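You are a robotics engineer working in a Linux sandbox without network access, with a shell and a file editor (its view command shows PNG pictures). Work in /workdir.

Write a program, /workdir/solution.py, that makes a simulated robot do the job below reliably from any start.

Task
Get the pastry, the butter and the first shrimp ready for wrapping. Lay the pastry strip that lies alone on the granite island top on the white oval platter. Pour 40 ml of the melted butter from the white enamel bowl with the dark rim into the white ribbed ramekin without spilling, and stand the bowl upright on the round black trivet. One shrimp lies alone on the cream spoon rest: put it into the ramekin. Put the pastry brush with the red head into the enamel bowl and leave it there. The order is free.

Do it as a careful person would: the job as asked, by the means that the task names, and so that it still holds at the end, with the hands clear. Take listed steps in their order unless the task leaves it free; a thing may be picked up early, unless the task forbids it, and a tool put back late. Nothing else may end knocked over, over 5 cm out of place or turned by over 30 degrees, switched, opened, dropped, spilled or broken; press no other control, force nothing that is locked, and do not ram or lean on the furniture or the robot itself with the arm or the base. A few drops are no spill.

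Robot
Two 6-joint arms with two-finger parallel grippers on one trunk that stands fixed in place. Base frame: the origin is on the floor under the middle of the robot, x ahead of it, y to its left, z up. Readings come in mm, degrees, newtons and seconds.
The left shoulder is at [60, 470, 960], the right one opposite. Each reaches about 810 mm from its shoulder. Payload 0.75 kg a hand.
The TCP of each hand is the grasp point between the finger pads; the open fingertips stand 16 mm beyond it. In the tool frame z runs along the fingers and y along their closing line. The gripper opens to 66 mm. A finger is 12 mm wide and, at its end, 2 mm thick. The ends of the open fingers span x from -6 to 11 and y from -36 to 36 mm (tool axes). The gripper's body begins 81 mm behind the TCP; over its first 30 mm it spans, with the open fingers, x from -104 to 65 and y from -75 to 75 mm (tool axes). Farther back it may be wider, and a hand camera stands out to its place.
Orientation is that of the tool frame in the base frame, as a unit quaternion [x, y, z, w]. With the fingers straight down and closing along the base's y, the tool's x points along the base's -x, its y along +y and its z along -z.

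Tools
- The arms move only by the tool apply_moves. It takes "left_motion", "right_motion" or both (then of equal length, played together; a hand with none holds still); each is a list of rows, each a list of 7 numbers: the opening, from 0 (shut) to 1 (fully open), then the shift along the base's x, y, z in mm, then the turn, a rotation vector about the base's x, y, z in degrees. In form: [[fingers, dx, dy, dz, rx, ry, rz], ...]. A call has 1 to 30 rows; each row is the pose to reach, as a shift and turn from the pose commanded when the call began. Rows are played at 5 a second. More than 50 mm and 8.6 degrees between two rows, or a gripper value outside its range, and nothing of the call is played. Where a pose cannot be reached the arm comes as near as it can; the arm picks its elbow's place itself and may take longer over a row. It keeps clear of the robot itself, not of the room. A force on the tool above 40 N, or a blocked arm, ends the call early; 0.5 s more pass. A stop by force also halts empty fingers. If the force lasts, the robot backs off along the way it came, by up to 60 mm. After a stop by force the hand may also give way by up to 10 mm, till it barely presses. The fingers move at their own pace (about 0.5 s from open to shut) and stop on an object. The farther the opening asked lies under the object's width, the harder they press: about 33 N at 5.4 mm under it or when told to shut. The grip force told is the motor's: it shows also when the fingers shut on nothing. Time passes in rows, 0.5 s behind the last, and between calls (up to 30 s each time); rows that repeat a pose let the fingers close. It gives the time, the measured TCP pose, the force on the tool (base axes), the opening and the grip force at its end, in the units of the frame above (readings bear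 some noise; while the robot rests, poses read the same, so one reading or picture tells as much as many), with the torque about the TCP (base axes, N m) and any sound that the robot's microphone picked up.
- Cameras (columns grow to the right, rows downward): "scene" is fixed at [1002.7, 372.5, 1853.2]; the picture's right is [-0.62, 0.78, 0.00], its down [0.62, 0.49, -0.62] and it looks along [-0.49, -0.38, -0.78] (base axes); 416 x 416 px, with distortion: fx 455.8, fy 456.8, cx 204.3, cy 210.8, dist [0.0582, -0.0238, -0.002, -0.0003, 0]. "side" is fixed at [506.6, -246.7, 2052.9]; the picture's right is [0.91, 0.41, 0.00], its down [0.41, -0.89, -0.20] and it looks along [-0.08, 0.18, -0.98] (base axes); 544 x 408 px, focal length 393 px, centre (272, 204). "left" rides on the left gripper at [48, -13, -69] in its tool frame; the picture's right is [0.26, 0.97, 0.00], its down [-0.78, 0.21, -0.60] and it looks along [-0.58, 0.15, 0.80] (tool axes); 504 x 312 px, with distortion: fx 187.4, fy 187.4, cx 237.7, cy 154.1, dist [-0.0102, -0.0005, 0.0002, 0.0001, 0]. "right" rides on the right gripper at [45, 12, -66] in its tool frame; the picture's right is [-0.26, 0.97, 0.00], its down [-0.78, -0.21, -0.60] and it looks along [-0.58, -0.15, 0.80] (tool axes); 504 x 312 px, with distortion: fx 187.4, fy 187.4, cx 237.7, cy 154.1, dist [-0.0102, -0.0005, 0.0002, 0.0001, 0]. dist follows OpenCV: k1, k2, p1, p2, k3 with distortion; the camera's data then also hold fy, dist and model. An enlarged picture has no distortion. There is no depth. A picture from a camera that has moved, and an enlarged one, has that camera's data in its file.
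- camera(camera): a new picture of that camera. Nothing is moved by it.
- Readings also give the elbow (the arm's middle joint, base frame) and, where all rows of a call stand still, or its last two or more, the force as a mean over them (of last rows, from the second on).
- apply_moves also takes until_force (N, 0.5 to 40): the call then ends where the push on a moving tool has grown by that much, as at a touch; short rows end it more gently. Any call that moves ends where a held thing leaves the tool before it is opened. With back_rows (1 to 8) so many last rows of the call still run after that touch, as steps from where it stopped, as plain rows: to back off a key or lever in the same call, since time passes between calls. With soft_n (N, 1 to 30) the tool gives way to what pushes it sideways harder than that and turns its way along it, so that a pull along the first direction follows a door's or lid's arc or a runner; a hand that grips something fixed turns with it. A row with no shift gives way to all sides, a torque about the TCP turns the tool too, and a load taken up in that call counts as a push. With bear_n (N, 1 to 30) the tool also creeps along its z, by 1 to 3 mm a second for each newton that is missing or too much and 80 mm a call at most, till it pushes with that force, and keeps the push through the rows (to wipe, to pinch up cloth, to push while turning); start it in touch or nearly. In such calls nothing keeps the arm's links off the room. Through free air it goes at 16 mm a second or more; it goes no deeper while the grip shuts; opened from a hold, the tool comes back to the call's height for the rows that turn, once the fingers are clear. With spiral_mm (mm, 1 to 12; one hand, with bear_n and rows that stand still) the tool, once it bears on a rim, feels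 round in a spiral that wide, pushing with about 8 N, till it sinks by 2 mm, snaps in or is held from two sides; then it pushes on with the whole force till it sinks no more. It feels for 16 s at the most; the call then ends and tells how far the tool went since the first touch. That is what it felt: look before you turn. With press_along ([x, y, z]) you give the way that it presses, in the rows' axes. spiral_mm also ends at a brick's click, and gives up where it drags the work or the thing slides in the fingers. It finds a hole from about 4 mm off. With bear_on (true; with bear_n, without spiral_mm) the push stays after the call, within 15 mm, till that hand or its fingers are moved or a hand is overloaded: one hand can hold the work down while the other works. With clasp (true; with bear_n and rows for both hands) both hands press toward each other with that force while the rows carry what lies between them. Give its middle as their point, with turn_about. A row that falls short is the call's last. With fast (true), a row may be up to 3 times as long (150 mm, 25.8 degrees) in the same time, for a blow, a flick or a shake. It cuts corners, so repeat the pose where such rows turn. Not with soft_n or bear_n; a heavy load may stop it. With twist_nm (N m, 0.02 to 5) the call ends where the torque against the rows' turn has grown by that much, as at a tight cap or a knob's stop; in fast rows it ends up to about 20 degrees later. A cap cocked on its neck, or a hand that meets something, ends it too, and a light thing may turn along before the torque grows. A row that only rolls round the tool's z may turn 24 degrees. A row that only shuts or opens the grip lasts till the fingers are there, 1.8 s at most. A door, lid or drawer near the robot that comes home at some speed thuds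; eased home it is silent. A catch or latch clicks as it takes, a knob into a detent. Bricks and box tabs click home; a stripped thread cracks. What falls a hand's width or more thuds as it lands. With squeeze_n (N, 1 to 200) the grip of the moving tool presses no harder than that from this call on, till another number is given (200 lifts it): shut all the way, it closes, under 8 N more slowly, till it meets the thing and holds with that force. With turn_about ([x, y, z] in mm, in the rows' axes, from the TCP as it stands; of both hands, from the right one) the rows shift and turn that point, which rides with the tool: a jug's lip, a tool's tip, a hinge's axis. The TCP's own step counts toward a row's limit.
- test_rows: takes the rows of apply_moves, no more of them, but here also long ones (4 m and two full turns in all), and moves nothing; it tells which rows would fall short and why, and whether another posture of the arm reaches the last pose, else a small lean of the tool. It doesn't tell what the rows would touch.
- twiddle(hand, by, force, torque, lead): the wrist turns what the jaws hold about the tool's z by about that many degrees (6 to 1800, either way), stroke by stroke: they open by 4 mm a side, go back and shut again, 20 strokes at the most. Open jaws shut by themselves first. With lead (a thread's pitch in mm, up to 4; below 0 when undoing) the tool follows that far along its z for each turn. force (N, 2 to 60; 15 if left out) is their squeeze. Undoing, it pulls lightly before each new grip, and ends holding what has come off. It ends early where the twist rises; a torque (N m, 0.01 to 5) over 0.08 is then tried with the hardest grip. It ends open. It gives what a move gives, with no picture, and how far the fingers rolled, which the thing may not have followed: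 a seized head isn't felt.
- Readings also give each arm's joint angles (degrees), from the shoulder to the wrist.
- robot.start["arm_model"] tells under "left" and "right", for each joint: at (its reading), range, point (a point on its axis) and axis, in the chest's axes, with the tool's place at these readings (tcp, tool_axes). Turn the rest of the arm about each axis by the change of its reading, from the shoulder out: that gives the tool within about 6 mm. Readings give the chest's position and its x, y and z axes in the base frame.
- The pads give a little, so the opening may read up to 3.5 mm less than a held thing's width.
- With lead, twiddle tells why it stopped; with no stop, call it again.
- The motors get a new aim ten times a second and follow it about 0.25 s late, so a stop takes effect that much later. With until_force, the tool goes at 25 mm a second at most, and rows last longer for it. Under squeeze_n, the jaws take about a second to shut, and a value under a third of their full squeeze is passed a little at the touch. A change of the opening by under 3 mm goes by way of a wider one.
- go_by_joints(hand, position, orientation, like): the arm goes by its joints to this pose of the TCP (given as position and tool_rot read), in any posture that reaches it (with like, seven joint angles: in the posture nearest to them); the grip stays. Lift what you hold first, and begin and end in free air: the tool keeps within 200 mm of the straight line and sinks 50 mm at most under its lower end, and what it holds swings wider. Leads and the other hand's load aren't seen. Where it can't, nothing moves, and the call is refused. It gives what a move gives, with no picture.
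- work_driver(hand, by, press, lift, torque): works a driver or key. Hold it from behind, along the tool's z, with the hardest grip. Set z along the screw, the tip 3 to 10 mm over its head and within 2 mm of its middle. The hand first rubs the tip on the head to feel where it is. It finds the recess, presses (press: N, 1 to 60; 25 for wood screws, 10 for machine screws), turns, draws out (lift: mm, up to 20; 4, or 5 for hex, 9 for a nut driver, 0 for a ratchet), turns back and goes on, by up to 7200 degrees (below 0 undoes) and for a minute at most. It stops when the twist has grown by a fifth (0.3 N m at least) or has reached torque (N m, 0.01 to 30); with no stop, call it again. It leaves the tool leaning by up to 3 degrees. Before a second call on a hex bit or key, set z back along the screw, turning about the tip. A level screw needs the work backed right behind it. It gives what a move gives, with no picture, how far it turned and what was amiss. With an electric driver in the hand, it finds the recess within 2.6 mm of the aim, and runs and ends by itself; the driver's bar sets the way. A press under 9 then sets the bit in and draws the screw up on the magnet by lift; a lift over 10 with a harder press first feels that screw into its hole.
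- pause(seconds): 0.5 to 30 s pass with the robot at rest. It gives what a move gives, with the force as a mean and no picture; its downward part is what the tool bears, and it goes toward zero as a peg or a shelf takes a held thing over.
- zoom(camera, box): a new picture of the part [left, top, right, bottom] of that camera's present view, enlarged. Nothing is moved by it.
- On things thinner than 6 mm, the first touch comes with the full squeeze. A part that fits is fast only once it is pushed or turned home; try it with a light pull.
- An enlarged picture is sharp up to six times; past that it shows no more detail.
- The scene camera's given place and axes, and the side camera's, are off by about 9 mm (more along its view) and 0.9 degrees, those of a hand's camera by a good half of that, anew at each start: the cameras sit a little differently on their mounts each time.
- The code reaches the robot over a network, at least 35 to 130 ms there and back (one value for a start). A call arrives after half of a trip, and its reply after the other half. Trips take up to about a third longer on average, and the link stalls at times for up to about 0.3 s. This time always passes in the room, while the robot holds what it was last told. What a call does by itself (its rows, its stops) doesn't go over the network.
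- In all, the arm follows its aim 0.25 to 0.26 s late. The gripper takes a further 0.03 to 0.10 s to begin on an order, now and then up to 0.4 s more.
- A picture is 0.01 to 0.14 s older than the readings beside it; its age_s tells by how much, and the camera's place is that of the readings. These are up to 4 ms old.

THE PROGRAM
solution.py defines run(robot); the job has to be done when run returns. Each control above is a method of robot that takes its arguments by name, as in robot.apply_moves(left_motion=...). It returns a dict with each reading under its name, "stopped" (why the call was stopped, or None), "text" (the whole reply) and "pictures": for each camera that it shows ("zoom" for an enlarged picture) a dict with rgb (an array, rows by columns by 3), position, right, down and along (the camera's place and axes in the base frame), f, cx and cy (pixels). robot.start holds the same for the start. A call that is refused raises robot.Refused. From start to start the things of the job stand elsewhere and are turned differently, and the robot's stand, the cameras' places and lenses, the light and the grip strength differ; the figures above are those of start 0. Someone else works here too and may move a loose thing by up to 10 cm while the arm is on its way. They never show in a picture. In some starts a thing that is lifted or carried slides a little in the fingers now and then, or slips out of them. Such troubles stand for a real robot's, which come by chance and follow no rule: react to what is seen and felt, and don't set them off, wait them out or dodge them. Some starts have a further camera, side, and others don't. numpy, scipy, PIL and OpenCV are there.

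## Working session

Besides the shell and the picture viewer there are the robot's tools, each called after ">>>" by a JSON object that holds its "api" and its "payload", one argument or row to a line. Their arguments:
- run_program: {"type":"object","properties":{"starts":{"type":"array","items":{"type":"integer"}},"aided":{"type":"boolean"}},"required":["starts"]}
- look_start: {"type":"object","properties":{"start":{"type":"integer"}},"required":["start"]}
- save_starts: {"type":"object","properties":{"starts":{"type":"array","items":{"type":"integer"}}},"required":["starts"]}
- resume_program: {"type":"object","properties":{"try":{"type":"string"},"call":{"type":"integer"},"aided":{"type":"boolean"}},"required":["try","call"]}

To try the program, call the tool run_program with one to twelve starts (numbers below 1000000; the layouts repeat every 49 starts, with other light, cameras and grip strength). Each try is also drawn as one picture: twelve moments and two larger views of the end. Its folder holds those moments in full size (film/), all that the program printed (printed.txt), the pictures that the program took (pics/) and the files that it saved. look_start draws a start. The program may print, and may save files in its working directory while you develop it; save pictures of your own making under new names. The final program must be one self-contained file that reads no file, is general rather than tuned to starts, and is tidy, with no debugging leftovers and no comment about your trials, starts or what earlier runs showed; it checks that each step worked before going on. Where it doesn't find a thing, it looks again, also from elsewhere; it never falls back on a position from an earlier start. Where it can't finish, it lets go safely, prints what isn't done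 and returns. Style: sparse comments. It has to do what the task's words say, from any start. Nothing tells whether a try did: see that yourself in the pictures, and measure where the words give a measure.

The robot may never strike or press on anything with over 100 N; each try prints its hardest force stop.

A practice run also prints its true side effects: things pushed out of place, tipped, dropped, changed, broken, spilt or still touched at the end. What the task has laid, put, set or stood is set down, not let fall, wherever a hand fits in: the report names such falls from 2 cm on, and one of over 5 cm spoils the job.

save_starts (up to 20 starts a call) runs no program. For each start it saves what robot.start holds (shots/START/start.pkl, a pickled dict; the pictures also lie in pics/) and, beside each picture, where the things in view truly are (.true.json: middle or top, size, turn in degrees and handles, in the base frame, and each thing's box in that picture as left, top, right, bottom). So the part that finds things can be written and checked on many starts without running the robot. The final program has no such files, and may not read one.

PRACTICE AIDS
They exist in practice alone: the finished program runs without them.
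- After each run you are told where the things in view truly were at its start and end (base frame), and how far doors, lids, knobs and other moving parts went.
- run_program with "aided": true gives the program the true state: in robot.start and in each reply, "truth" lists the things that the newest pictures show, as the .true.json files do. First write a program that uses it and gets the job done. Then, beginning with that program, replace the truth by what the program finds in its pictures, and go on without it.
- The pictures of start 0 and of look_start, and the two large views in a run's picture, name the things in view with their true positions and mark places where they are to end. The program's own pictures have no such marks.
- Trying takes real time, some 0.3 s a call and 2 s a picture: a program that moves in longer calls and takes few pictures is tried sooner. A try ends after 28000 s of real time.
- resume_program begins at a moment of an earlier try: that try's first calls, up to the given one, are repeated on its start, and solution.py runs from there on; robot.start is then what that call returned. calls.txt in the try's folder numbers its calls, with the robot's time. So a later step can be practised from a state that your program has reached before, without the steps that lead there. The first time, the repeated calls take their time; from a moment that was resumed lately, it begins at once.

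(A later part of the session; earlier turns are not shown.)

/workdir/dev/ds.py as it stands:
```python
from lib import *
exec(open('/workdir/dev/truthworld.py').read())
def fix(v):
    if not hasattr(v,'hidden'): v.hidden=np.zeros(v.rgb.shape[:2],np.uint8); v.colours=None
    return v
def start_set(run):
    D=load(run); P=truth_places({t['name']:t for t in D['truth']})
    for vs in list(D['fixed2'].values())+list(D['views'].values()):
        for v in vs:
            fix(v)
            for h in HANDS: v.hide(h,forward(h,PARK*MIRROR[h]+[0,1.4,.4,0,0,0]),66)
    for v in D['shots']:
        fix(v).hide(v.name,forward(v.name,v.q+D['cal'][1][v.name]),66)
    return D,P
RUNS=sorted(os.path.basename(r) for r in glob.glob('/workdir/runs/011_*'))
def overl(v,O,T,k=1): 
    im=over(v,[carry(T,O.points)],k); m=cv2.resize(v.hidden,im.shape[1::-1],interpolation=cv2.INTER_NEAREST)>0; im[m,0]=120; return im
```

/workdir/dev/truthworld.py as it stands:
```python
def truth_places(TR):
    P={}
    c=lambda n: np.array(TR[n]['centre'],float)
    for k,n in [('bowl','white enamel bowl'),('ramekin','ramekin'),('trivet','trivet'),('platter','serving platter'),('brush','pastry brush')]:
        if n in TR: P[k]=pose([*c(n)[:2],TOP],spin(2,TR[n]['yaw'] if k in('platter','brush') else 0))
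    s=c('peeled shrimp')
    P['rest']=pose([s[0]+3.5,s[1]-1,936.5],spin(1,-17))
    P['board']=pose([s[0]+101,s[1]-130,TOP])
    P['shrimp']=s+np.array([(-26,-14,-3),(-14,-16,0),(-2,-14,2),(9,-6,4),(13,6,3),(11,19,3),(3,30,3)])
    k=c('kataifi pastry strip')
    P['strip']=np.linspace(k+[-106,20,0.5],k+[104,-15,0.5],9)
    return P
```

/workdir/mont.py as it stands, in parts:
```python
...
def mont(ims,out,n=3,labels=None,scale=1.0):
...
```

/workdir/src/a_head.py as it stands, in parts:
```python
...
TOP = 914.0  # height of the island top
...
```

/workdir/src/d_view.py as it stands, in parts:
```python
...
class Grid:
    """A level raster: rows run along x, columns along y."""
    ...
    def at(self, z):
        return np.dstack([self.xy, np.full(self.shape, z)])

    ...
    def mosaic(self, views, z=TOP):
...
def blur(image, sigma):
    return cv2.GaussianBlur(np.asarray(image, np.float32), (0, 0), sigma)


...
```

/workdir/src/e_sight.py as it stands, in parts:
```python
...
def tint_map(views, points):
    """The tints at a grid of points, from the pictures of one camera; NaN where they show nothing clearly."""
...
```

View /workdir/start0/pics/000_side.png

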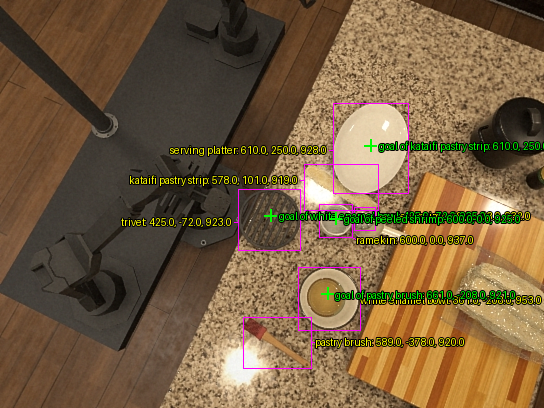

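View /workdir/runs/010_start5/film.png

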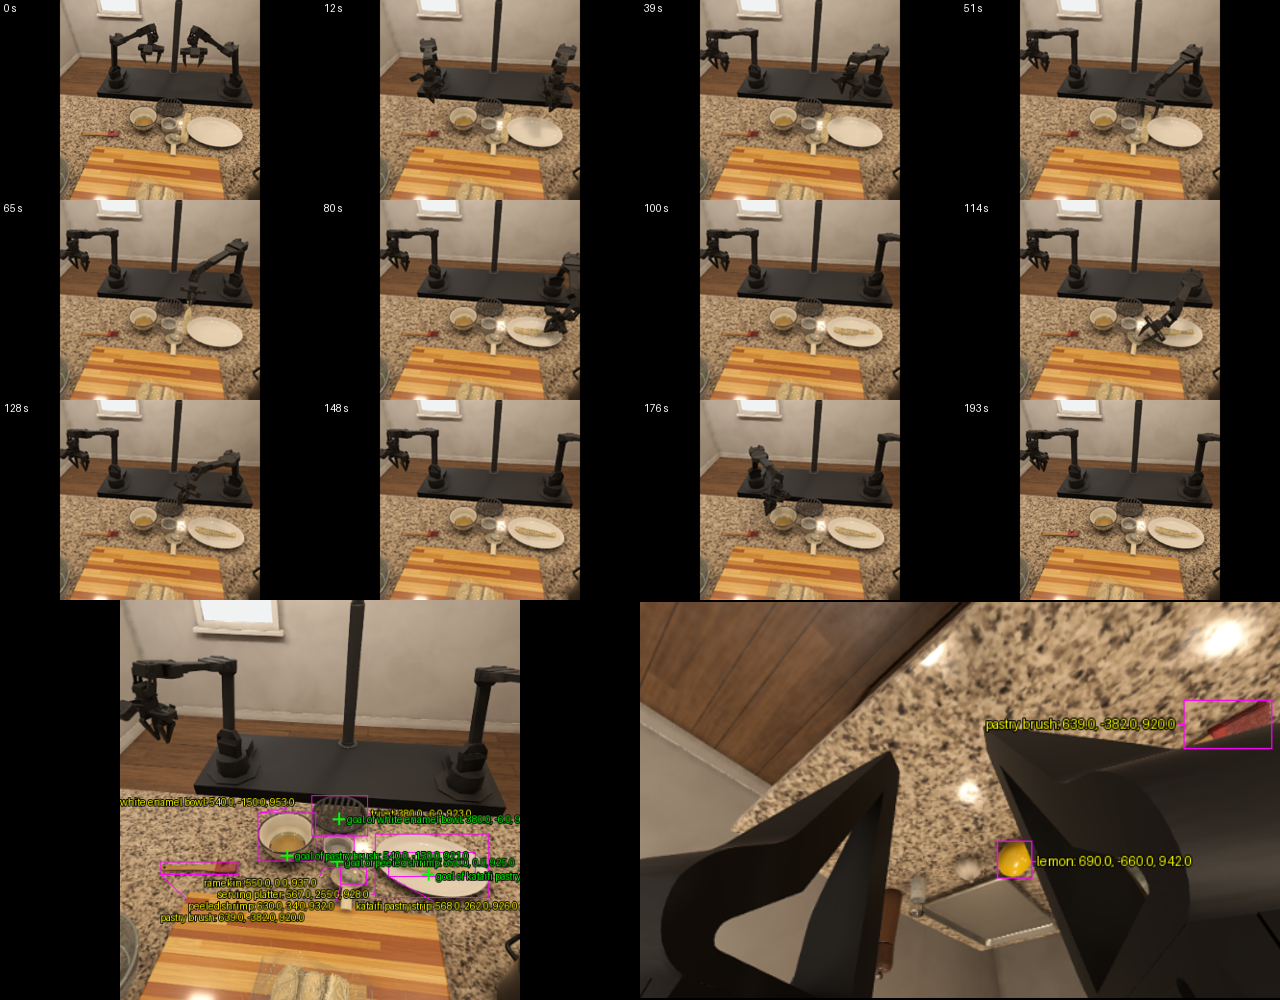

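```bash
cd /workdir && cat runs/010_start5/printed.txt | cut -c1-330; cat runs/009_start5/printed.txt | cut -c1-260 | head -70
```

```text
{'left': 7, 'right': 7} 25.8
strip [ 0.52 -0.09 -0.85] 6.229967897188556
strip pre  t=45.7 err [-0.69 -0.43 -0.27] [-0.14 -0.27  0.17] e [-0.06 -0.51 -0.11  0.12 -0.22  0.04] w 50.0 F [-6.9, 6.4, 1.9] q [-47.  20.  88.  25.  45. -55.]
strip True t=51.5 err [-0.08 -1.51  2.54] [-0.48  0.22  0.13] e [ 0.06 -0.39 -0.41  0.19 -0.18 -0.09] w 50.0 F [-12.3, 12.8, -1.5] q [-47.  23.  87.  24.  46. -54.]
shut       t=56.1 err [ 0.93 -1.36  2.59] [-0.21  0.06 -0.03] e [ 0.06 -0.49 -0.31  0.09 -0.18 -0.19] w 2.0 F [-6.5, 6.0, -0.3] q [-47.  23.  87.  24.  46. -54.]
17.1
drag       t=60.1 err [ 0.13 -1.06  0.88] [-0.35  0.05  0.07] e [-0.12 -2.38  0.11  0.34 -0.14 -0.18] w 1.9 F [12.4, -13.0, -1.6] q [-51.  17.  98.  27.  45. -61.]
drag [{'name': 'kataifi pastry strip', 'centre': [481.0, 111.0, 920.0], 'corners': [[593.0, 108.0, 917.0], [377.0, 134.0, 916.0], [367.0, 113.0, 919.0], [587.0, 77.0, 914.0]], 'top_z': 929.0}]
lift       t=62.6 err [-0.71  0.6  -0.93] [-0.3  -0.13  0.13] e [-0.12 -2.2  -1.21 -0.23  0.55  0.63] w 1.9 F [0.0, 0.0, -8.6] q [-51.  15.  96.  26.  48. -59.]
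lift25 [{'name': 'kataifi pastry strip', 'centre': [478.0, 112.0, 935.0], 'corners': [[588.0, 109.0, 917.0], [377.0, 135.0, 941.0], [367.0, 115.0, 945.0], [582.0, 77.0, 914.0]], 'top_z': 954.0}]
lift       t=65.2 err [-1.32 -0.56  1.85] [ 0.09  0.15 -0.15] e [-0.02 -2.24 -0.8   0.11 -0.12  0.15] w 1.9 F [1.0, 0.5, -8.9] q [-52.  13.  91.  23.  54. -55.]
lift60 [{'name': 'kataifi pastry strip', 'centre': [472.0, 111.0, 960.0], 'corners': [[571.0, 111.0, 914.0], [376.0, 134.0, 977.0], [366.0, 114.0, 981.0], [567.0, 79.0, 914.0]], 'top_z': 990.0}]
lift       t=68.5 err [ 0.63 -0.56  1.13] [0.06 0.02 0.06] e [ 0.15 -2.52 -0.28  0.12 -0.38  0.06] w 1.9 F [5.8, -7.5, -2.4] q [-51.  12.  83.  21.  62. -50.]
lift110 [{'name': 'kataifi pastry strip', 'centre': [464.0, 111.0, 998.0], 'corners': [[535.0, 102.0, 921.0], [378.0, 134.0, 1025.0], [368.0, 113.0, 1030.0], [533.0, 79.0, 925.0]], 'top_z': 1040.0}]
51.33197928751093 1.245993579437711
True
laid       t=86.5 err [1.41 0.69 2.03] [-0.38 -0.56 -0.09] e [-0.07 -0.06 -0.79 -0.04  0.01 -0.36] w 2.0 F [-19.7, 0.9, -0.1] q [ -5.  29.  76. -37.  70.  89.]
laid [{'name': 'kataifi pastry strip', 'centre': [560.0, 256.0, 926.0], 'corners': [[572.0, 155.0, 923.0], [561.0, 356.0, 927.0], [538.0, 361.0, 931.0], [540.0, 158.0, 923.0]], 'top_z': 933.0}]
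(np.float64(4.544694196192101), 'left', 6, -5, np.float64(0.4153311931459037), np.float64(20.867648348564316), np.float64(2.844444444444445), array([[ -0.68,   0.66,   0.32, 633.57],
       [  0.27,   0.63,  -0.72,  73.9 ],
       [ -0.68,  -0.41,  -0.61, 941.48],
       [  0.  ,   0.  ,   0.  ,   1.  ]]))
shrimp pre t=110.4 err [-1.61 -0.21 -1.76] [ 0.36  0.62 -0.14] e [-0.08 -3.37  0.26 -0.44 -0.3   0.17] w 30.1 F [11.6, -4.7, -4.8] q [-25.  48.  46. -46.  47.  28.]
shrimp False t=118.5 err [-0.64 -2.66  4.46] [ 0.09 -1.01 -0.4 ] e [ 0.34  0.65  0.35  0.44  0.7  -1.14] w 29.4 F [23.0, -11.9, 14.0] q [-25.  51.  46. -47.  46.  30.]
shrimp at [{'name': 'peeled shrimp', 'centre': [632.0, 43.0, 941.0], 'corners': [[656.0, 54.0, 938.0], [637.0, 71.0, 923.0], [601.0, 30.0, 941.0], [623.0, 24.0, 945.0]], 'top_z': 957.0}]
shut       t=121.7 err [0.41 2.35 0.99] [ 0.21 -0.01  0.19] e [-0.06  0.55  0.05  0.44  0.3  -0.54] w 0.0 F [-0.1, -0.5, 11.0] q [-25.  51.  47. -47.  46.  29.]
shrimp shut [{'name': 'peeled shrimp', 'centre': [630.0, 37.0, 935.0], 'corners': [[653.0, 50.0, 936.0], [633.0, 69.0, 921.0], [600.0, 25.0, 929.0], [629.0, 17.0, 939.0]], 'top_z': 948.0}]
lifted     t=125.5 err [-2.86  4.   70.39] [-1.75 -4.96  0.25] e [ 0.04 -2.8  -0.35 -0.66  0.    0.36] w 0.0 F [14.9, -5.1, -3.0] q [-25.  44.  47. -46.  47.  28.]
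shrimp up [{'name': 'peeled shrimp', 'centre': [630.0, 34.0, 932.0], 'corners': [[652.0, 48.0, 937.0], [632.0, 69.0, 929.0], [601.0, 21.0, 923.0], [621.0, 12.0, 933.0]], 'top_z': 943.0}]
30.0 20.0 30.0 5.1968994140625 23.179398184682142
put pre    t=131.9 err [ 0.77 -0.19  0.82] [-0.01 -0.08  0.52] e [ 0.26 -3.24  0.49 -0.04 -0.67  0.16] w 0.0 F [22.5, -23.1, 7.1] q [-43.  38.  48.   2.  59. -41.]
put True   t=137.5 err [-1.02 -0.76 -3.88] [ 0.07  0.23 -0.22] e [-0.14 -0.34 -0.27  0.23 -0.23 -0.11] w 0.0 F [-2.9, 2.6, 3.7] q [-43.  40.  49.   1.  58. -40.]
put [{'name': 'peeled shrimp', 'centre': [630.0, 34.0, 932.0], 'corners': [[652.0, 48.0, 937.0], [632.0, 69.0, 929.0], [601.0, 21.0, 923.0], [621.0, 12.0, 933.0]], 'top_z': 943.0}]
put2 [{'name': 'peeled shrimp', 'centre': [630.0, 34.0, 932.0], 'corners': [[652.0, 48.0, 937.0], [632.0, 69.0, 929.0], [601.0, 21.0, 923.0], [621.0, 12.0, 933.0]], 'top_z': 943.0}]
brush 12.89071863857047 26.89071863857047 135.0 [ 0.26 -0.04 -0.96] [ 0.6  -0.24 -0.76]
brush pre  t=160.2 err [-0.66 -0.49  3.66] [ 0.24 -0.11 -0.54] e [-0.25 -2.63 -0.99  0.3   0.02 -0.01] w 44.0 F [3.0, 0.1, -6.6] q [  4.  34.  58.  -3.  68. -93.]
brush True t=164.7 err [ 1.73 -1.46  3.65] [ 0.27 -0.5  -0.07] e [-0.15 -0.31 -0.59  0.2   0.12 -0.01] w 44.0 F [-14.5, -0.2, -1.8] q [  4.  38.  58.  -3.  68. -94.]
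shut       t=166.6 err [ 2.18 -1.26  2.64] [ 0.2  -0.58 -0.07] e [-0.05 -0.31 -0.79  0.2   0.42 -0.01] w 0.0 F [6.5, 2.0, 5.8] q [  4.  38.  58.  -3.  68. -94.]
brush up [{'name': 'pastry brush', 'centre': [639.0, -382.0, 920.0], 'size': [206.0, 36.0, 11.0], 'yaw': 97.0, 'tilt': 0, 'foot_top_z': [914.0, 925.0], 'handles': [[643.0, -421.0, 919.0]]}]
brush in pre t=176.8 err [-0.44  0.62  1.05] [-0.05  0.07  0.07] e [ 0.12 -2.94  0.5  -0.37 -0.48  0.21] w 0.0 F [21.2, 15.4, 6.1] q [  36.   30.   56.  -35.   69. -100.]
brush in True t=181.2 err [-1.02  0.82 -0.91] [-0.49  0.01  0.32] e [ 0.02 -0.84  0.   -0.46 -0.33  0.01] w 0.0 F [-17.9, -13.2, -4.6] q [  36.   34.   56.  -35.   69. -100.]
brush in [{'name': 'pastry brush', 'centre': [639.0, -382.0, 920.0], 'size': [206.0, 36.0, 11.0], 'yaw': 97.0, 'tilt': 0, 'foot_top_z': [914.0, 925.0], 'handles': [[643.0, -421.0, 919.0]]}]
brush let [{'name': 'pastry brush', 'centre': [639.0, -382.0, 920.0], 'size': [206.0, 36.0, 11.0], 'yaw': 97.0, 'tilt': 0, 'foot_top_z': [914.0, 925.0], 'handles': [[643.0, -421.0, 919.0]]}]
end [{'name': 'pastry brush', 'centre': [639.0, -382.0, 920.0], 'size': [206.0, 36.0, 11.0], 'yaw': 97.0, 'tilt': 0, 'foot_top_z': [914.0, 925.0], 'handles': [[643.0, -421.0, 919.0]]}]
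{'left': 7, 'right': 7} 25.6
-1 59.0 270.0 [40.81 47.63 50.79] [60. 60. 60.] 3.0
1 62.0 270.0 [40.81 47.63 50.79] [60.   50.03 36.58] 4.0
view [-38.06  27.62  59.56 -11.58  58.55  19.95] 60.0
view       t=38.6 err [-1.03 -1.37 -1.24] [-0.13 -0.08 -0.45] e [-0.1  -2.59 -0.25  0.15 -0.37 -0.32] w 66.0 F [21.6, -16.4, 6.2] q [-37.  27.  60. -15.  58.  20.]
over       t=45.1 err [ 0.78 -0.48 -0.8 ] [-0.23  0.06  0.23] e [-0.   -2.34  0.14 -0.35 -0.38  0.17] w 30.0 F [12.3, 7.0, 0.9] q [  28.    8.   89.  -12.   42. -143.]
pre        t=48.8 err [-0.33  0.7  -0.61] [ 0.24  0.   -0.02] e [ 0.14 -0.15 -1.05  0.31  0.39 -0.2 ] w 30.0 F [-13.4, -8.1, -3.1] q [  30.   11.   95.  -16.   34. -137.]
at         t=55.1 err [-0.31 -0.3  -0.83] [-0.21 -0.01 -0.14] e [-0.12 -2.34  0.06  0.22 -0.31 -0.11] w 30.0 F [16.2, 9.4, 0.5] q [  31.   14.   98.  -22.   28. -131.]
shut       t=56.9 err [-0.8   0.52  3.77] [ 0.68 -0.37 -0.59] e [-0.22 -1.84 -0.04  0.42 -0.01 -1.01] w 5.7 F [12.5, 8.3, 0.4] q [  31.   14.   98.  -22.   28. -130.]
t: 56.9
left_position: [515.9, 72.4, 1056.2]
left_tool_rot: [0.422, 0.846, -0.17, 0.278]
left_ft_force: [9.1, -7.4, 0.5]
left_mean force: [9.93, -7.26, 1.02]
left_moment: [0.13, 0.03, -0.05]
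left_gripper_width: 66.0
left_grasp_force: 0.1
left_joint angles: [36.9, 26.9, 0.0, 60.6, 15.2, 57.3, -20.3]
left_elbow: [211.2, 357.0, 1201.0]
right_position: [539.1, -222.1, 979.5]
right_tool_rot: [0.931, -0.029, 0.347, -0.112]
right_ft_force: [12.5, 8.3, 0.4]
right_mean force: [13.24, 8.75, 0.85]
right_moment: [0.14, 0.33, -0.09]
right_gripper_width: 5.7
right_grasp_force: 32.6
right_joint angles: [31.1, 13.6, 0.0, 98.2, -22.0, 28.0, -129.8]
right_elbow: [170.0, -404.0, 1236.9]
right joints allow a turn about the tool's z of: [300.0, -40.0]
chest position: [0.1, 0.1, 960.0]
chest axes: [[1.0, 0.0, 0.0], [0.0, 1.0, 0.0], [0.0, 0.0, 1.0]]
lift       t=59.0 err [2.75 3.24 9.69] [ 1.46 -1.01 -0.39] e [-0.17 -3.02 -0.98  0.34  0.16 -0.24] w 5.5 F [0.5, 1.3, -12.9] q [  31.   13.   96.  -20.   30. -132.]
lift       t=60.4 err [0.34 0.79 2.94] [ 0.31 -0.31  0.11] e [-0.12 -2.91 -1.14  0.41  0.32 -0.01] w 5.5 F [2.6, 1.8, -11.8] q [  31.   13.   96.  -19.   31. -134.]
lift       t=62.0 err [-0.39  0.1   1.57] [ 0.05  0.24 -0.19] e [-0.12 -2.91 -0.9   0.13 -0.19  0.03] w 5.4 F [1.1, 0.3, -12.1] q [  31.   12.   94.  -18.   34. -135.]
lift       t=64.0 err [-0.63 -0.41  0.27] [ 0.13  0.24 -0.09] e [-0.12 -2.92 -1.    0.01 -0.28  0.03] w 5.4 F [0.9, 1.2, -12.4] q [  31.   11.   90.  -16.   39. -138.]
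lifted     t=64.0 err [-0.63 -0.41  0.27] [ 0.13  0.24 -0.09] e [-0.12 -2.92 -1.    0.01 -0.28  0.03] w 5.4 F [0.9, 1.2, -12.4] q [  31.   11.   90.  -16.   39. -138.]
[{'name': 'white enamel bowl', 'centre': [541.0, -155.0, 1010.0], 'size': [160.0, 156.0, 78.0], 'yaw': -91.0, 'tilt': 4, 'foot_top_z': [964.0, 1055.0]}]
[64.23 63.36 62.48 61.58 60.67 59.74 58.79 57.83 56.84 55.84 54.81 53.76 52.69 51.58 50.46 49.3  48.1  46.88 45.61 44.3  42.95 41.56 40.1  38.6 ]
carried    t=72.9 err [0.32 0.4  0.64] [-0.14 -0.3   0.11] e [ 0.22 -0.87 -0.88 -0.69  0.36  0.82] w 5.4 F [-14.0, -14.9, -4.4] q [  44.   34.   64.  -70.   43. -108.]
tilt36     t=80.5 err [ 0.02 -0.22 -1.  ] [-0.02  0.17 -0.11] e [-0.08 -0.99 -0.25 -0.26  0.2   0.39] w 5.4 F [-0.8, -1.8, 1.2] q [  44.   34.   64.  -70.   43. -108.]
[{'name': 'white enamel bowl', 'centre': [642.0, -57.0, 1027.0], 'size': [160.0, 156.0, 78.0], 'yaw': -98.0, 'tilt': 39, 'foot_top_z': [928.0, 1126.0]}, {'name': 'ramekin', 'centre': [550.0, 0.0, 937.0], 'size': [90.0, 88.0, 46.0], 'yaw': -90.0, 'tilt': 0, 'fo
tilt40     t=90.0 err [-1.    0.15  1.48] [ 0.54 -0.17  0.22] e [ 0.18 -3.36 -0.41 -0.28  0.06  0.17] w 5.4 F [17.8, 17.6, -2.8] q [  44.   33.   67.  -77.   43. -102.]
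[{'name': 'white enamel bowl', 'centre': [640.0, -55.0, 1032.0], 'size': [160.0, 156.0, 78.0], 'yaw': -99.0, 'tilt': 43, 'foot_top_z': [930.0, 1134.0]}, {'name': 'ramekin', 'centre': [550.0, 0.0, 937.0], 'size': [90.0, 88.0, 46.0], 'yaw': -90.0, 'tilt': 0, 'fo
tilt43     t=98.7 err [ 0.18  0.44 -0.5 ] [ 0.12 -0.12  0.25] e [ 0.23 -0.87 -0.38 -0.1   0.37  0.16] w 5.3 F [-0.2, 0.4, 2.4] q [ 45.  34.  68. -82.  44. -99.]
[{'name': 'white enamel bowl', 'centre': [640.0, -54.0, 1030.0], 'size': [160.0, 156.0, 78.0], 'yaw': -100.0, 'tilt': 46, 'foot_top_z': [925.0, 1134.0]}, {'name': 'ramekin', 'centre': [550.0, 0.0, 937.0], 'size': [90.0, 88.0, 46.0], 'yaw': -90.0, 'tilt': 0, 'f
tilt46     t=102.2 err [-0.14  0.51 -0.33] [ 0.24 -0.01 -0.03] e [ 0.12 -0.97 -0.13 -0.66  0.21  0.7 ] w 5.3 F [3.2, 2.2, 3.3] q [ 46.  34.  69. -87.  45. -96.]
[{'name': 'white enamel bowl', 'centre': [638.0, -54.0, 1031.0], 'size': [160.0, 156.0, 78.0], 'yaw': -102.0, 'tilt': 49, 'foot_top_z': [924.0, 1138.0]}, {'name': 'ramekin', 'centre': [550.0, 0.0, 937.0], 'size': [90.0, 88.0, 46.0], 'yaw': -90.0, 'tilt': 0, 'f
tilt48     t=110.7 err [ 0.31 -0.55  0.88] [ 0.01 -0.16 -0.25] e [-0.13 -3.54 -0.03 -0.62 -0.1   0.74] w 5.3 F [15.3, 17.6, -4.4] q [ 46.  34.  70. -90.  46. -94.]
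[{'name': 'white enamel bowl', 'centre': [638.0, -55.0, 1033.0], 'size': [160.0, 156.0, 78.0], 'yaw': -103.0, 'tilt': 51, 'foot_top_z': [924.0, 1141.0]}, {'name': 'ramekin', 'centre': [550.0, 0.0, 937.0], 'size': [90.0, 88.0, 46.0], 'yaw': -90.0, 'tilt': 0, 'f
tilt50     t=115.4 err [-0.51 -0.33 -1.57] [-0.26  0.23 -0.13] e [-0.12 -0.98  0.01 -0.63 -0.13  0.74] w 5.3 F [-6.3, -5.6, 0.6] q [ 46.  34.  71. -93.  47. -92.]
[{'name': 'white enamel bowl', 'centre': [636.0, -54.0, 1030.0], 'size': [160.0, 156.0, 78.0], 'yaw': -103.0, 'tilt': 53, 'foot_top_z': [921.0, 1140.0]}, {'name': 'ramekin', 'centre': [550.0, 0.0, 937.0], 'size': [90.0, 88.0, 46.0], 'yaw': -90.0, 'tilt': 0, 'f
tilt52     t=119.5 err [-0.2  0.5 -0. ] [0.11 0.14 0.03] e [ 0.07 -1.01  0.25 -0.83  0.05  0.64] w 5.3 F [1.5, 0.8, 2.9] q [ 47.  34.  72. -96.  48. -90.]
[{'name': 'white enamel bowl', 'centre': [635.0, -52.0, 1033.0], 'size': [160.0, 156.0, 78.0], 'yaw': -104.0, 'tilt': 55, 'foot_top_z': [922.0, 1143.0]}, {'name': 'ramekin', 'centre': [550.0, 0.0, 937.0], 'size': [90.0, 88.0, 46.0], 'yaw': -90.0, 'tilt': 0, 'f
tilt54     t=123.1 err [-1.29 -0.05 -1.19] [-0.03 -0.07 -0.1 ] e [-0.02 -1.11 -0.08 -0.43 -0.02  0.25] w 5.3 F [2.9, 1.8, 3.3] q [ 47.  34.  73. -99.  50. -88.]
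[{'name': 'white enamel bowl', 'centre': [633.0, -52.0, 1032.0], 'size': [160.0, 156.0, 78.0], 'yaw': -105.0, 'tilt': 57, 'foot_top_z': [921.0, 1144.0]}, {'name': 'ramekin', 'centre': [550.0, 0.0, 937.0], 'size': [90.0, 88.0, 46.0], 'yaw': -90.0, 'tilt': 0, 'f
tilt56     t=128.4 err [ 0.2  -0.64  0.18] [-0.1   0.17 -0.07] e [ 0.06 -0.82  0.28 -1.4   0.26  1.43] w 5.3 F [-1.5, -1.7, 1.3] q [  48.   34.   73. -102.   50.  -88.]
[{'name': 'white enamel bowl', 'centre': [633.0, -52.0, 1034.0], 'size': [160.0, 156.0, 78.0], 'yaw': -106.0, 'tilt': 59, 'foot_top_z': [921.0, 1146.0]}, {'name': 'ramekin', 'centre': [550.0, 0.0, 937.0], 'size': [90.0, 88.0, 46.0], 'yaw': -90.0, 'tilt': 0, 'f
tilt58     t=132.3 err [-0.03  0.11 -0.26] [ 0.26 -0.07  0.14] e [ 0.05 -0.74  0.23 -1.17  0.38  0.92] w 5.3 F [1.5, 0.5, 3.3] q [  48.   35.   74. -105.   52.  -85.]
[{'name': 'white enamel bowl', 'centre': [631.0, -50.0, 1035.0], 'size': [160.0, 156.0, 78.0], 'yaw': -107.0, 'tilt': 61, 'foot_top_z': [922.0, 1148.0]}, {'name': 'ramekin', 'centre': [550.0, 0.0, 937.0], 'size': [90.0, 88.0, 46.0], 'yaw': -90.0, 'tilt': 0, 'f
tilt60     t=135.9 err [-0.31  0.52 -0.51] [0.02 0.07 0.02] e [ 0.05 -0.88  0.45 -1.37  0.38  1.16] w 5.2 F [1.7, 0.3, 3.6] q [  48.   35.   75. -107.   53.  -85.]
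[{'name': 'white enamel bowl', 'centre': [629.0, -49.0, 1035.0], 'size': [160.0, 156.0, 78.0], 'yaw': -108.0, 'tilt': 63, 'foot_top_z': [922.0, 1149.0]}, {'name': 'ramekin', 'centre': [550.0, 0.0, 937.0], 'size': [90.0, 88.0, 46.0], 'yaw': -90.0, 'tilt': 0, 'f
tilt62     t=139.4 err [-0.81  0.08 -0.83] [ 0.09 -0.09  0.13] e [ 0.03 -0.72  0.13 -0.94  0.45  0.68] w 5.2 F [1.9, 0.7, 3.4] q [  49.   35.   76. -110.   54.  -83.]
[{'name': 'white enamel bowl', 'centre': [627.0, -48.0, 1036.0], 'size': [160.0, 156.0, 78.0], 'yaw': -109.0, 'tilt': 65, 'foot_top_z': [922.0, 1149.0]}, {'name': 'ramekin', 'centre': [550.0, 0.0, 937.0], 'size': [90.0, 88.0, 46.0], 'yaw': -90.0, 'tilt': 0, 'f
[42.44 43.96 45.37 46.68 47.89 49.01 50.05 51.   51.88 52.67 53.39 54.05 54.64 55.16 55.63 56.04 56.4  56.7  56.96 57.17 57.34 57.46 57.55 57.6 ]
trivet     t=157.6 err [-0.17  0.6  -0.86] [ 0.2  -0.04  0.09] e [-0.21 -0.47 -0.99 -0.76 -0.18  0.19] w 5.2 F [-7.1, -14.6, -4.5] q [ 68.  16.  83. -41.  71. -79.]
down       t=160.2 err [1.42 0.56 2.8 ] [ 0.11 -0.4  -0.15] e [-0.11 -0.51  0.01 -0.45 -0.26  0.41] w 5.2 F [-0.2, 3.1, 4.5] q [ 68.  17.  86. -42.  68. -76.]
down       t=162.0 err [ 1.49  0.33 -0.09] [ 0.   -0.15 -0.02] e [-0.01 -0.65  0.02 -0.33 -0.01  0.49] w 5.2 F [-0.4, 0.8, 4.8] q [ 68.  18.  88. -43.  66. -75.]
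down       t=163.7 err [-0.29  0.26  2.45] [ 0.41 -0.37 -0.5 ] e [ 0.03 -0.51  0.11 -0.08 -0.25 -0.32] w 5.2 F [1.6, 2.5, 6.6] q [ 68.  18.  88. -43.  66. -74.]
down       t=165.3 err [0.32 0.57 3.83] [ 0.89 -0.35 -0.43] e [-0.25 -0.28  0.25 -0.07 -0.15 -0.51] w 5.2 F [-1.3, 1.7, 6.3] q [ 68.  18.  88. -43.  66. -73.]
down       t=166.8 err [0.74 0.79 5.43] [ 1.14 -0.39 -0.45] e [-0.15  0.07  0.42  0.08 -0.07 -1.08] w 5.2 F [-0.8, -2.0, 6.9] q [ 68.  18.  89. -43.  65. -73.]
```

```bash
cd /workdir && cat dev/t17.py dev/t16.py; python3 - <<'E'
import sys; sys.path.insert(0,'dev')
from ds import *
D,P=start_set(RUNS[0])
for c,vs in D['fixed2'].items(): print(c,len(vs),[v.rgb.shape for v in vs],[v.f[0].round() for v in vs])
for k,vs in D['views'].items(): print(k,[(v.name,v.rgb.shape) for v in vs])
E
cat runs/011_start100/calls.txt | head -60
```

```text
from ds import *
acc={}
def add(k,views,T,hx,hy,z,res=0.3):
    g=Grid((-hx,-hy),(hx,hy),res); p=carry(T,g.at(z)); 
    for v in views:
        im,sh=v.sample(p)
        if sh.mean()>0.9 and v.coarseness(T[:3,3])<1.6: acc.setdefault(k,[]).append(im/im[sh].mean()*130)
def show(k,hx,hy,res=0.3,pts=None):
    im=np.clip(np.median(acc[k],0),0,255).astype(np.uint8)[:,:,::-1].copy(); print(k,len(acc[k]))
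    for t in range(-200,201,10):
        i=int((t+hx)/res); j=int((t+hy)/res)
        if 0<=i<im.shape[0]: im[i,::4]=(255,0,0); cv2.putText(im,str(t),(0,i),0,0.3,(0,255,0))
        if 0<=j<im.shape[1]: im[::4,j]=(255,0,0); cv2.putText(im,str(t),(j,10),0,0.3,(0,255,0))
    if pts is not None:
        for p in pts: cv2.circle(im,(int((p[1]+hy)/res),int((p[0]+hx)/res)),1,(0,0,255),-1)
    return im
ring6=Outline([edges(ring(47,-0.5,48)[3:-2],LIGHTER)])
for run in RUNS:
    D,P=start_set(run); views=D['fixed2']['scene']+D['fixed2']['side']+D['shots']
    F={n:OUTLINES[n].find(views,P[n][:2,3]-12,P[n][:2,3]+12)[0][0][:3,3] for n in('bowl','ramekin','platter')}
    a=np.array([P[n][:2,3] for n in F]); b=np.array([F[n][:2] for n in F]); ca,cb=a.mean(0),b.mean(0)
    th=np.degrees(np.arctan2(np.sum((a-ca)[:,0]*(b-cb)[:,1]-(a-ca)[:,1]*(b-cb)[:,0]),np.sum((a-ca)*(b-cb))))
    W=pose([*cb,0],spin(2,th))@pose([*-ca,0]); pickle.dump(W,open(f'/workdir/runs/{run}/W.pkl','wb'))
    T=ring6.refine(D['views']['shrimp']+D['shots'],W@P['rest'],[9,9,9,9,9,0]); L=np.linalg.inv(W)@T
    print(run[-3:],round(th,2),(L[:3,3]-P['rest'][:3,3]),turn_between(np.eye(3),L[:3,:3]),ring6.support(D['views']['shrimp'],T))
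    add('brush',D['fixed2']['side'],W@P['brush'],120,30,9)
    S=W@pose(P['shrimp'][3]-[9,-6,4],spin(1,-17))
    add('shrimp',D['views']['shrimp'][1:],S,65,60,1,0.2); add('rest',D['fixed2']['side'],W@P['rest'],125,60,0)
    add('strip',D['fixed2']['side'],W@pose(P['strip'][4],spin(2,-9.5)),120,35,4)
mont([show('brush',120,30,pts=OUTLINES['brush'].points),show('rest',125,60,pts=OUTLINES['rest'].points),show('strip',120,35)],'/tmp/b.png',3)
cv2.imwrite('/tmp/c.png',show('shrimp',65,60,0.2,OUTLINES['shrimp'].points))
a,b=cv2.imread('/tmp/b.png'),cv2.imread('/tmp/c.png'); b=np.pad(b,((0,a.shape[0]-b.shape[0]),(0,0),(0,0))); cv2.imwrite('/tmp/a.png',np.hstack([a[:,:1050],b]))
from ds import *
def tips(views,T,width,half=13,reach=22):
    image=np.log(np.max([v.rgb.mean(2) for v in views],0)+30).astype(np.float32); v=views[0]; out=[]
    for f in finger_points(width):
        f=carry(T,f); f=f[v.pixel_size(f)*v.f[0]>30]
        tip=carry(T,np.array([[2.5,np.sign(((f.mean(0)-T[:3,3])@T[:3,1]))*width/2,16]]))[0]
        u=v.project(tip); i=np.round(u).astype(int)
        m=np.ones((8*(2*half+1),)*2,np.uint8); cv2.fillConvexPoly(m,cv2.convexHull(np.round(8*(v.project(f)-i+half+.5)-.5).astype(np.int32)),0)
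        m=cv2.resize(m.astype(np.float32),(2*half+1,)*2,interpolation=cv2.INTER_AREA)
        fit=cv2.matchTemplate(image[i[1]-half-reach:i[1]+half+reach+1,i[0]-half-reach:i[0]+half+reach+1],m,cv2.TM_CCOEFF_NORMED)
        y,x=np.unravel_index(fit.argmax(),fit.shape); d=np.array([x+peak_offset(*fit[y,x-1:x+2]),y+peak_offset(*fit[y-1:y+2,x])])-reach
        out+=[*d,fit[y,x]]
    return out
R={h:[] for h in HANDS}
for run in RUNS+['010_start0','010_start4','010_start5','010_start8']:
    D=load(run)
    for h in HANDS:
        vs=[s for s in D['shots'] if s.name==h]; v=vs[0]
        M=np.mean([np.linalg.inv(forward(h,s.q))@s.told for s in vs],0)@nudge(D['cal'][0][h])
        R[h].append(tips(vs,v.T@np.linalg.inv(M),66))
for h in HANDS: a=np.array(R[h]); print(h); print(a.T); print(a.mean(0),a.std(0))
scene 4 [(416, 416, 3), (416, 416, 3), (416, 416, 3), (416, 416, 3)] [np.float64(836.0), np.float64(836.0), np.float64(826.0), np.float64(826.0)]
side 4 [(408, 544, 3), (408, 544, 3), (408, 544, 3), (408, 544, 3)] [np.float64(1034.0), np.float64(1034.0), np.float64(1025.0), np.float64(1025.0)]
shrimp [('scene', (416, 416, 3)), ('side', (408, 544, 3))]
ramekin [('scene', (416, 416, 3)), ('side', (408, 544, 3))]
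bowl [('scene', (416, 416, 3)), ('side', (408, 544, 3))]
1 1.1 s go_by_joints
2 3.2 s go_by_joints
3 3.3 s zoom
4 3.4 s zoom
5 3.4 s zoom
6 3.5 s zoom
7 3.5 s zoom
8 3.6 s zoom
9 3.6 s zoom
10 3.7 s zoom
11 5.2 s apply_moves
12 5.3 s camera
13 5.3 s camera
14 6.9 s apply_moves
15 6.9 s camera
16 7.0 s camera
17 10.2 s apply_moves
18 10.2 s camera
19 10.2 s camera
20 12.4 s apply_moves
21 12.5 s camera
22 12.5 s camera
23 16.1 s apply_moves
24 16.1 s camera
25 16.2 s camera
26 20.6 s apply_moves
27 20.6 s camera
28 20.6 s camera
29 22.4 s apply_moves
30 22.5 s camera
31 22.5 s camera
32 34.1 s go_by_joints
33 36.0 s go_by_joints
34 36.0 s zoom
35 36.0 s zoom
36 36.1 s zoom
37 36.1 s zoom
38 36.2 s zoom
39 36.2 s zoom
40 36.3 s zoom
41 36.4 s zoom
42 36.4 s zoom
43 36.5 s zoom
44 36.5 s zoom
45 36.6 s zoom
46 36.6 s zoom
47 36.7 s zoom
48 40.2 s apply_moves
49 40.3 s zoom
50 40.3 s zoom
51 43.1 s apply_moves
52 43.1 s zoom
53 43.2 s zoom
54 46.0 s apply_moves
55 46.0 s zoom
56 46.1 s zoom
57 48.4 s apply_moves
58 48.5 s zoom
59 48.5 s zoom
60 50.9 s apply_moves
```

```bash
cd /workdir && cat > dev/t21.py <<'E'
from ds import *
ims=[]
for run in RUNS:
    D,P=start_set(run); c=P['strip'][4]
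    g=Grid(c[:2]-[190,150],c[:2]+[190,170],2.0); pts=g.at(TOP+4)
    row=[]
    for cam,views in [('scene',D['fixed2']['scene']),('side',D['fixed2']['side']),('left',[s for s in D['shots'] if s.name=='left'])]:
        stone=np.nanmedian(tint_map(views,Grid((380,-600),(640,560),6).at(TOP)).reshape(-1,3),0)
        t=tint_map(views,pts)-stone
        y=t@[0,-1.3,1]; ok=np.isfinite(y); y=blur(np.nan_to_num(y),1.0)
        im=np.uint8(np.clip(128+y*1000,0,255)); im=cv2.cvtColor(im,cv2.COLOR_GRAY2BGR)
        m=(y>0.055)&(t[...,2]>0)&(t[...,2]<0.25)&(t[...,1]<0.05); im[m,0]=0; im[~ok]=(200,0,0)
        if cam=='scene': ims.append(g.mosaic(views,TOP+4)[0][:,:,::-1].copy())
        ims.append(im)
mont(ims,'/tmp/a.png',8,scale=1.1)
E
cd dev && python3 t21.py
```

```text
(no output)
```

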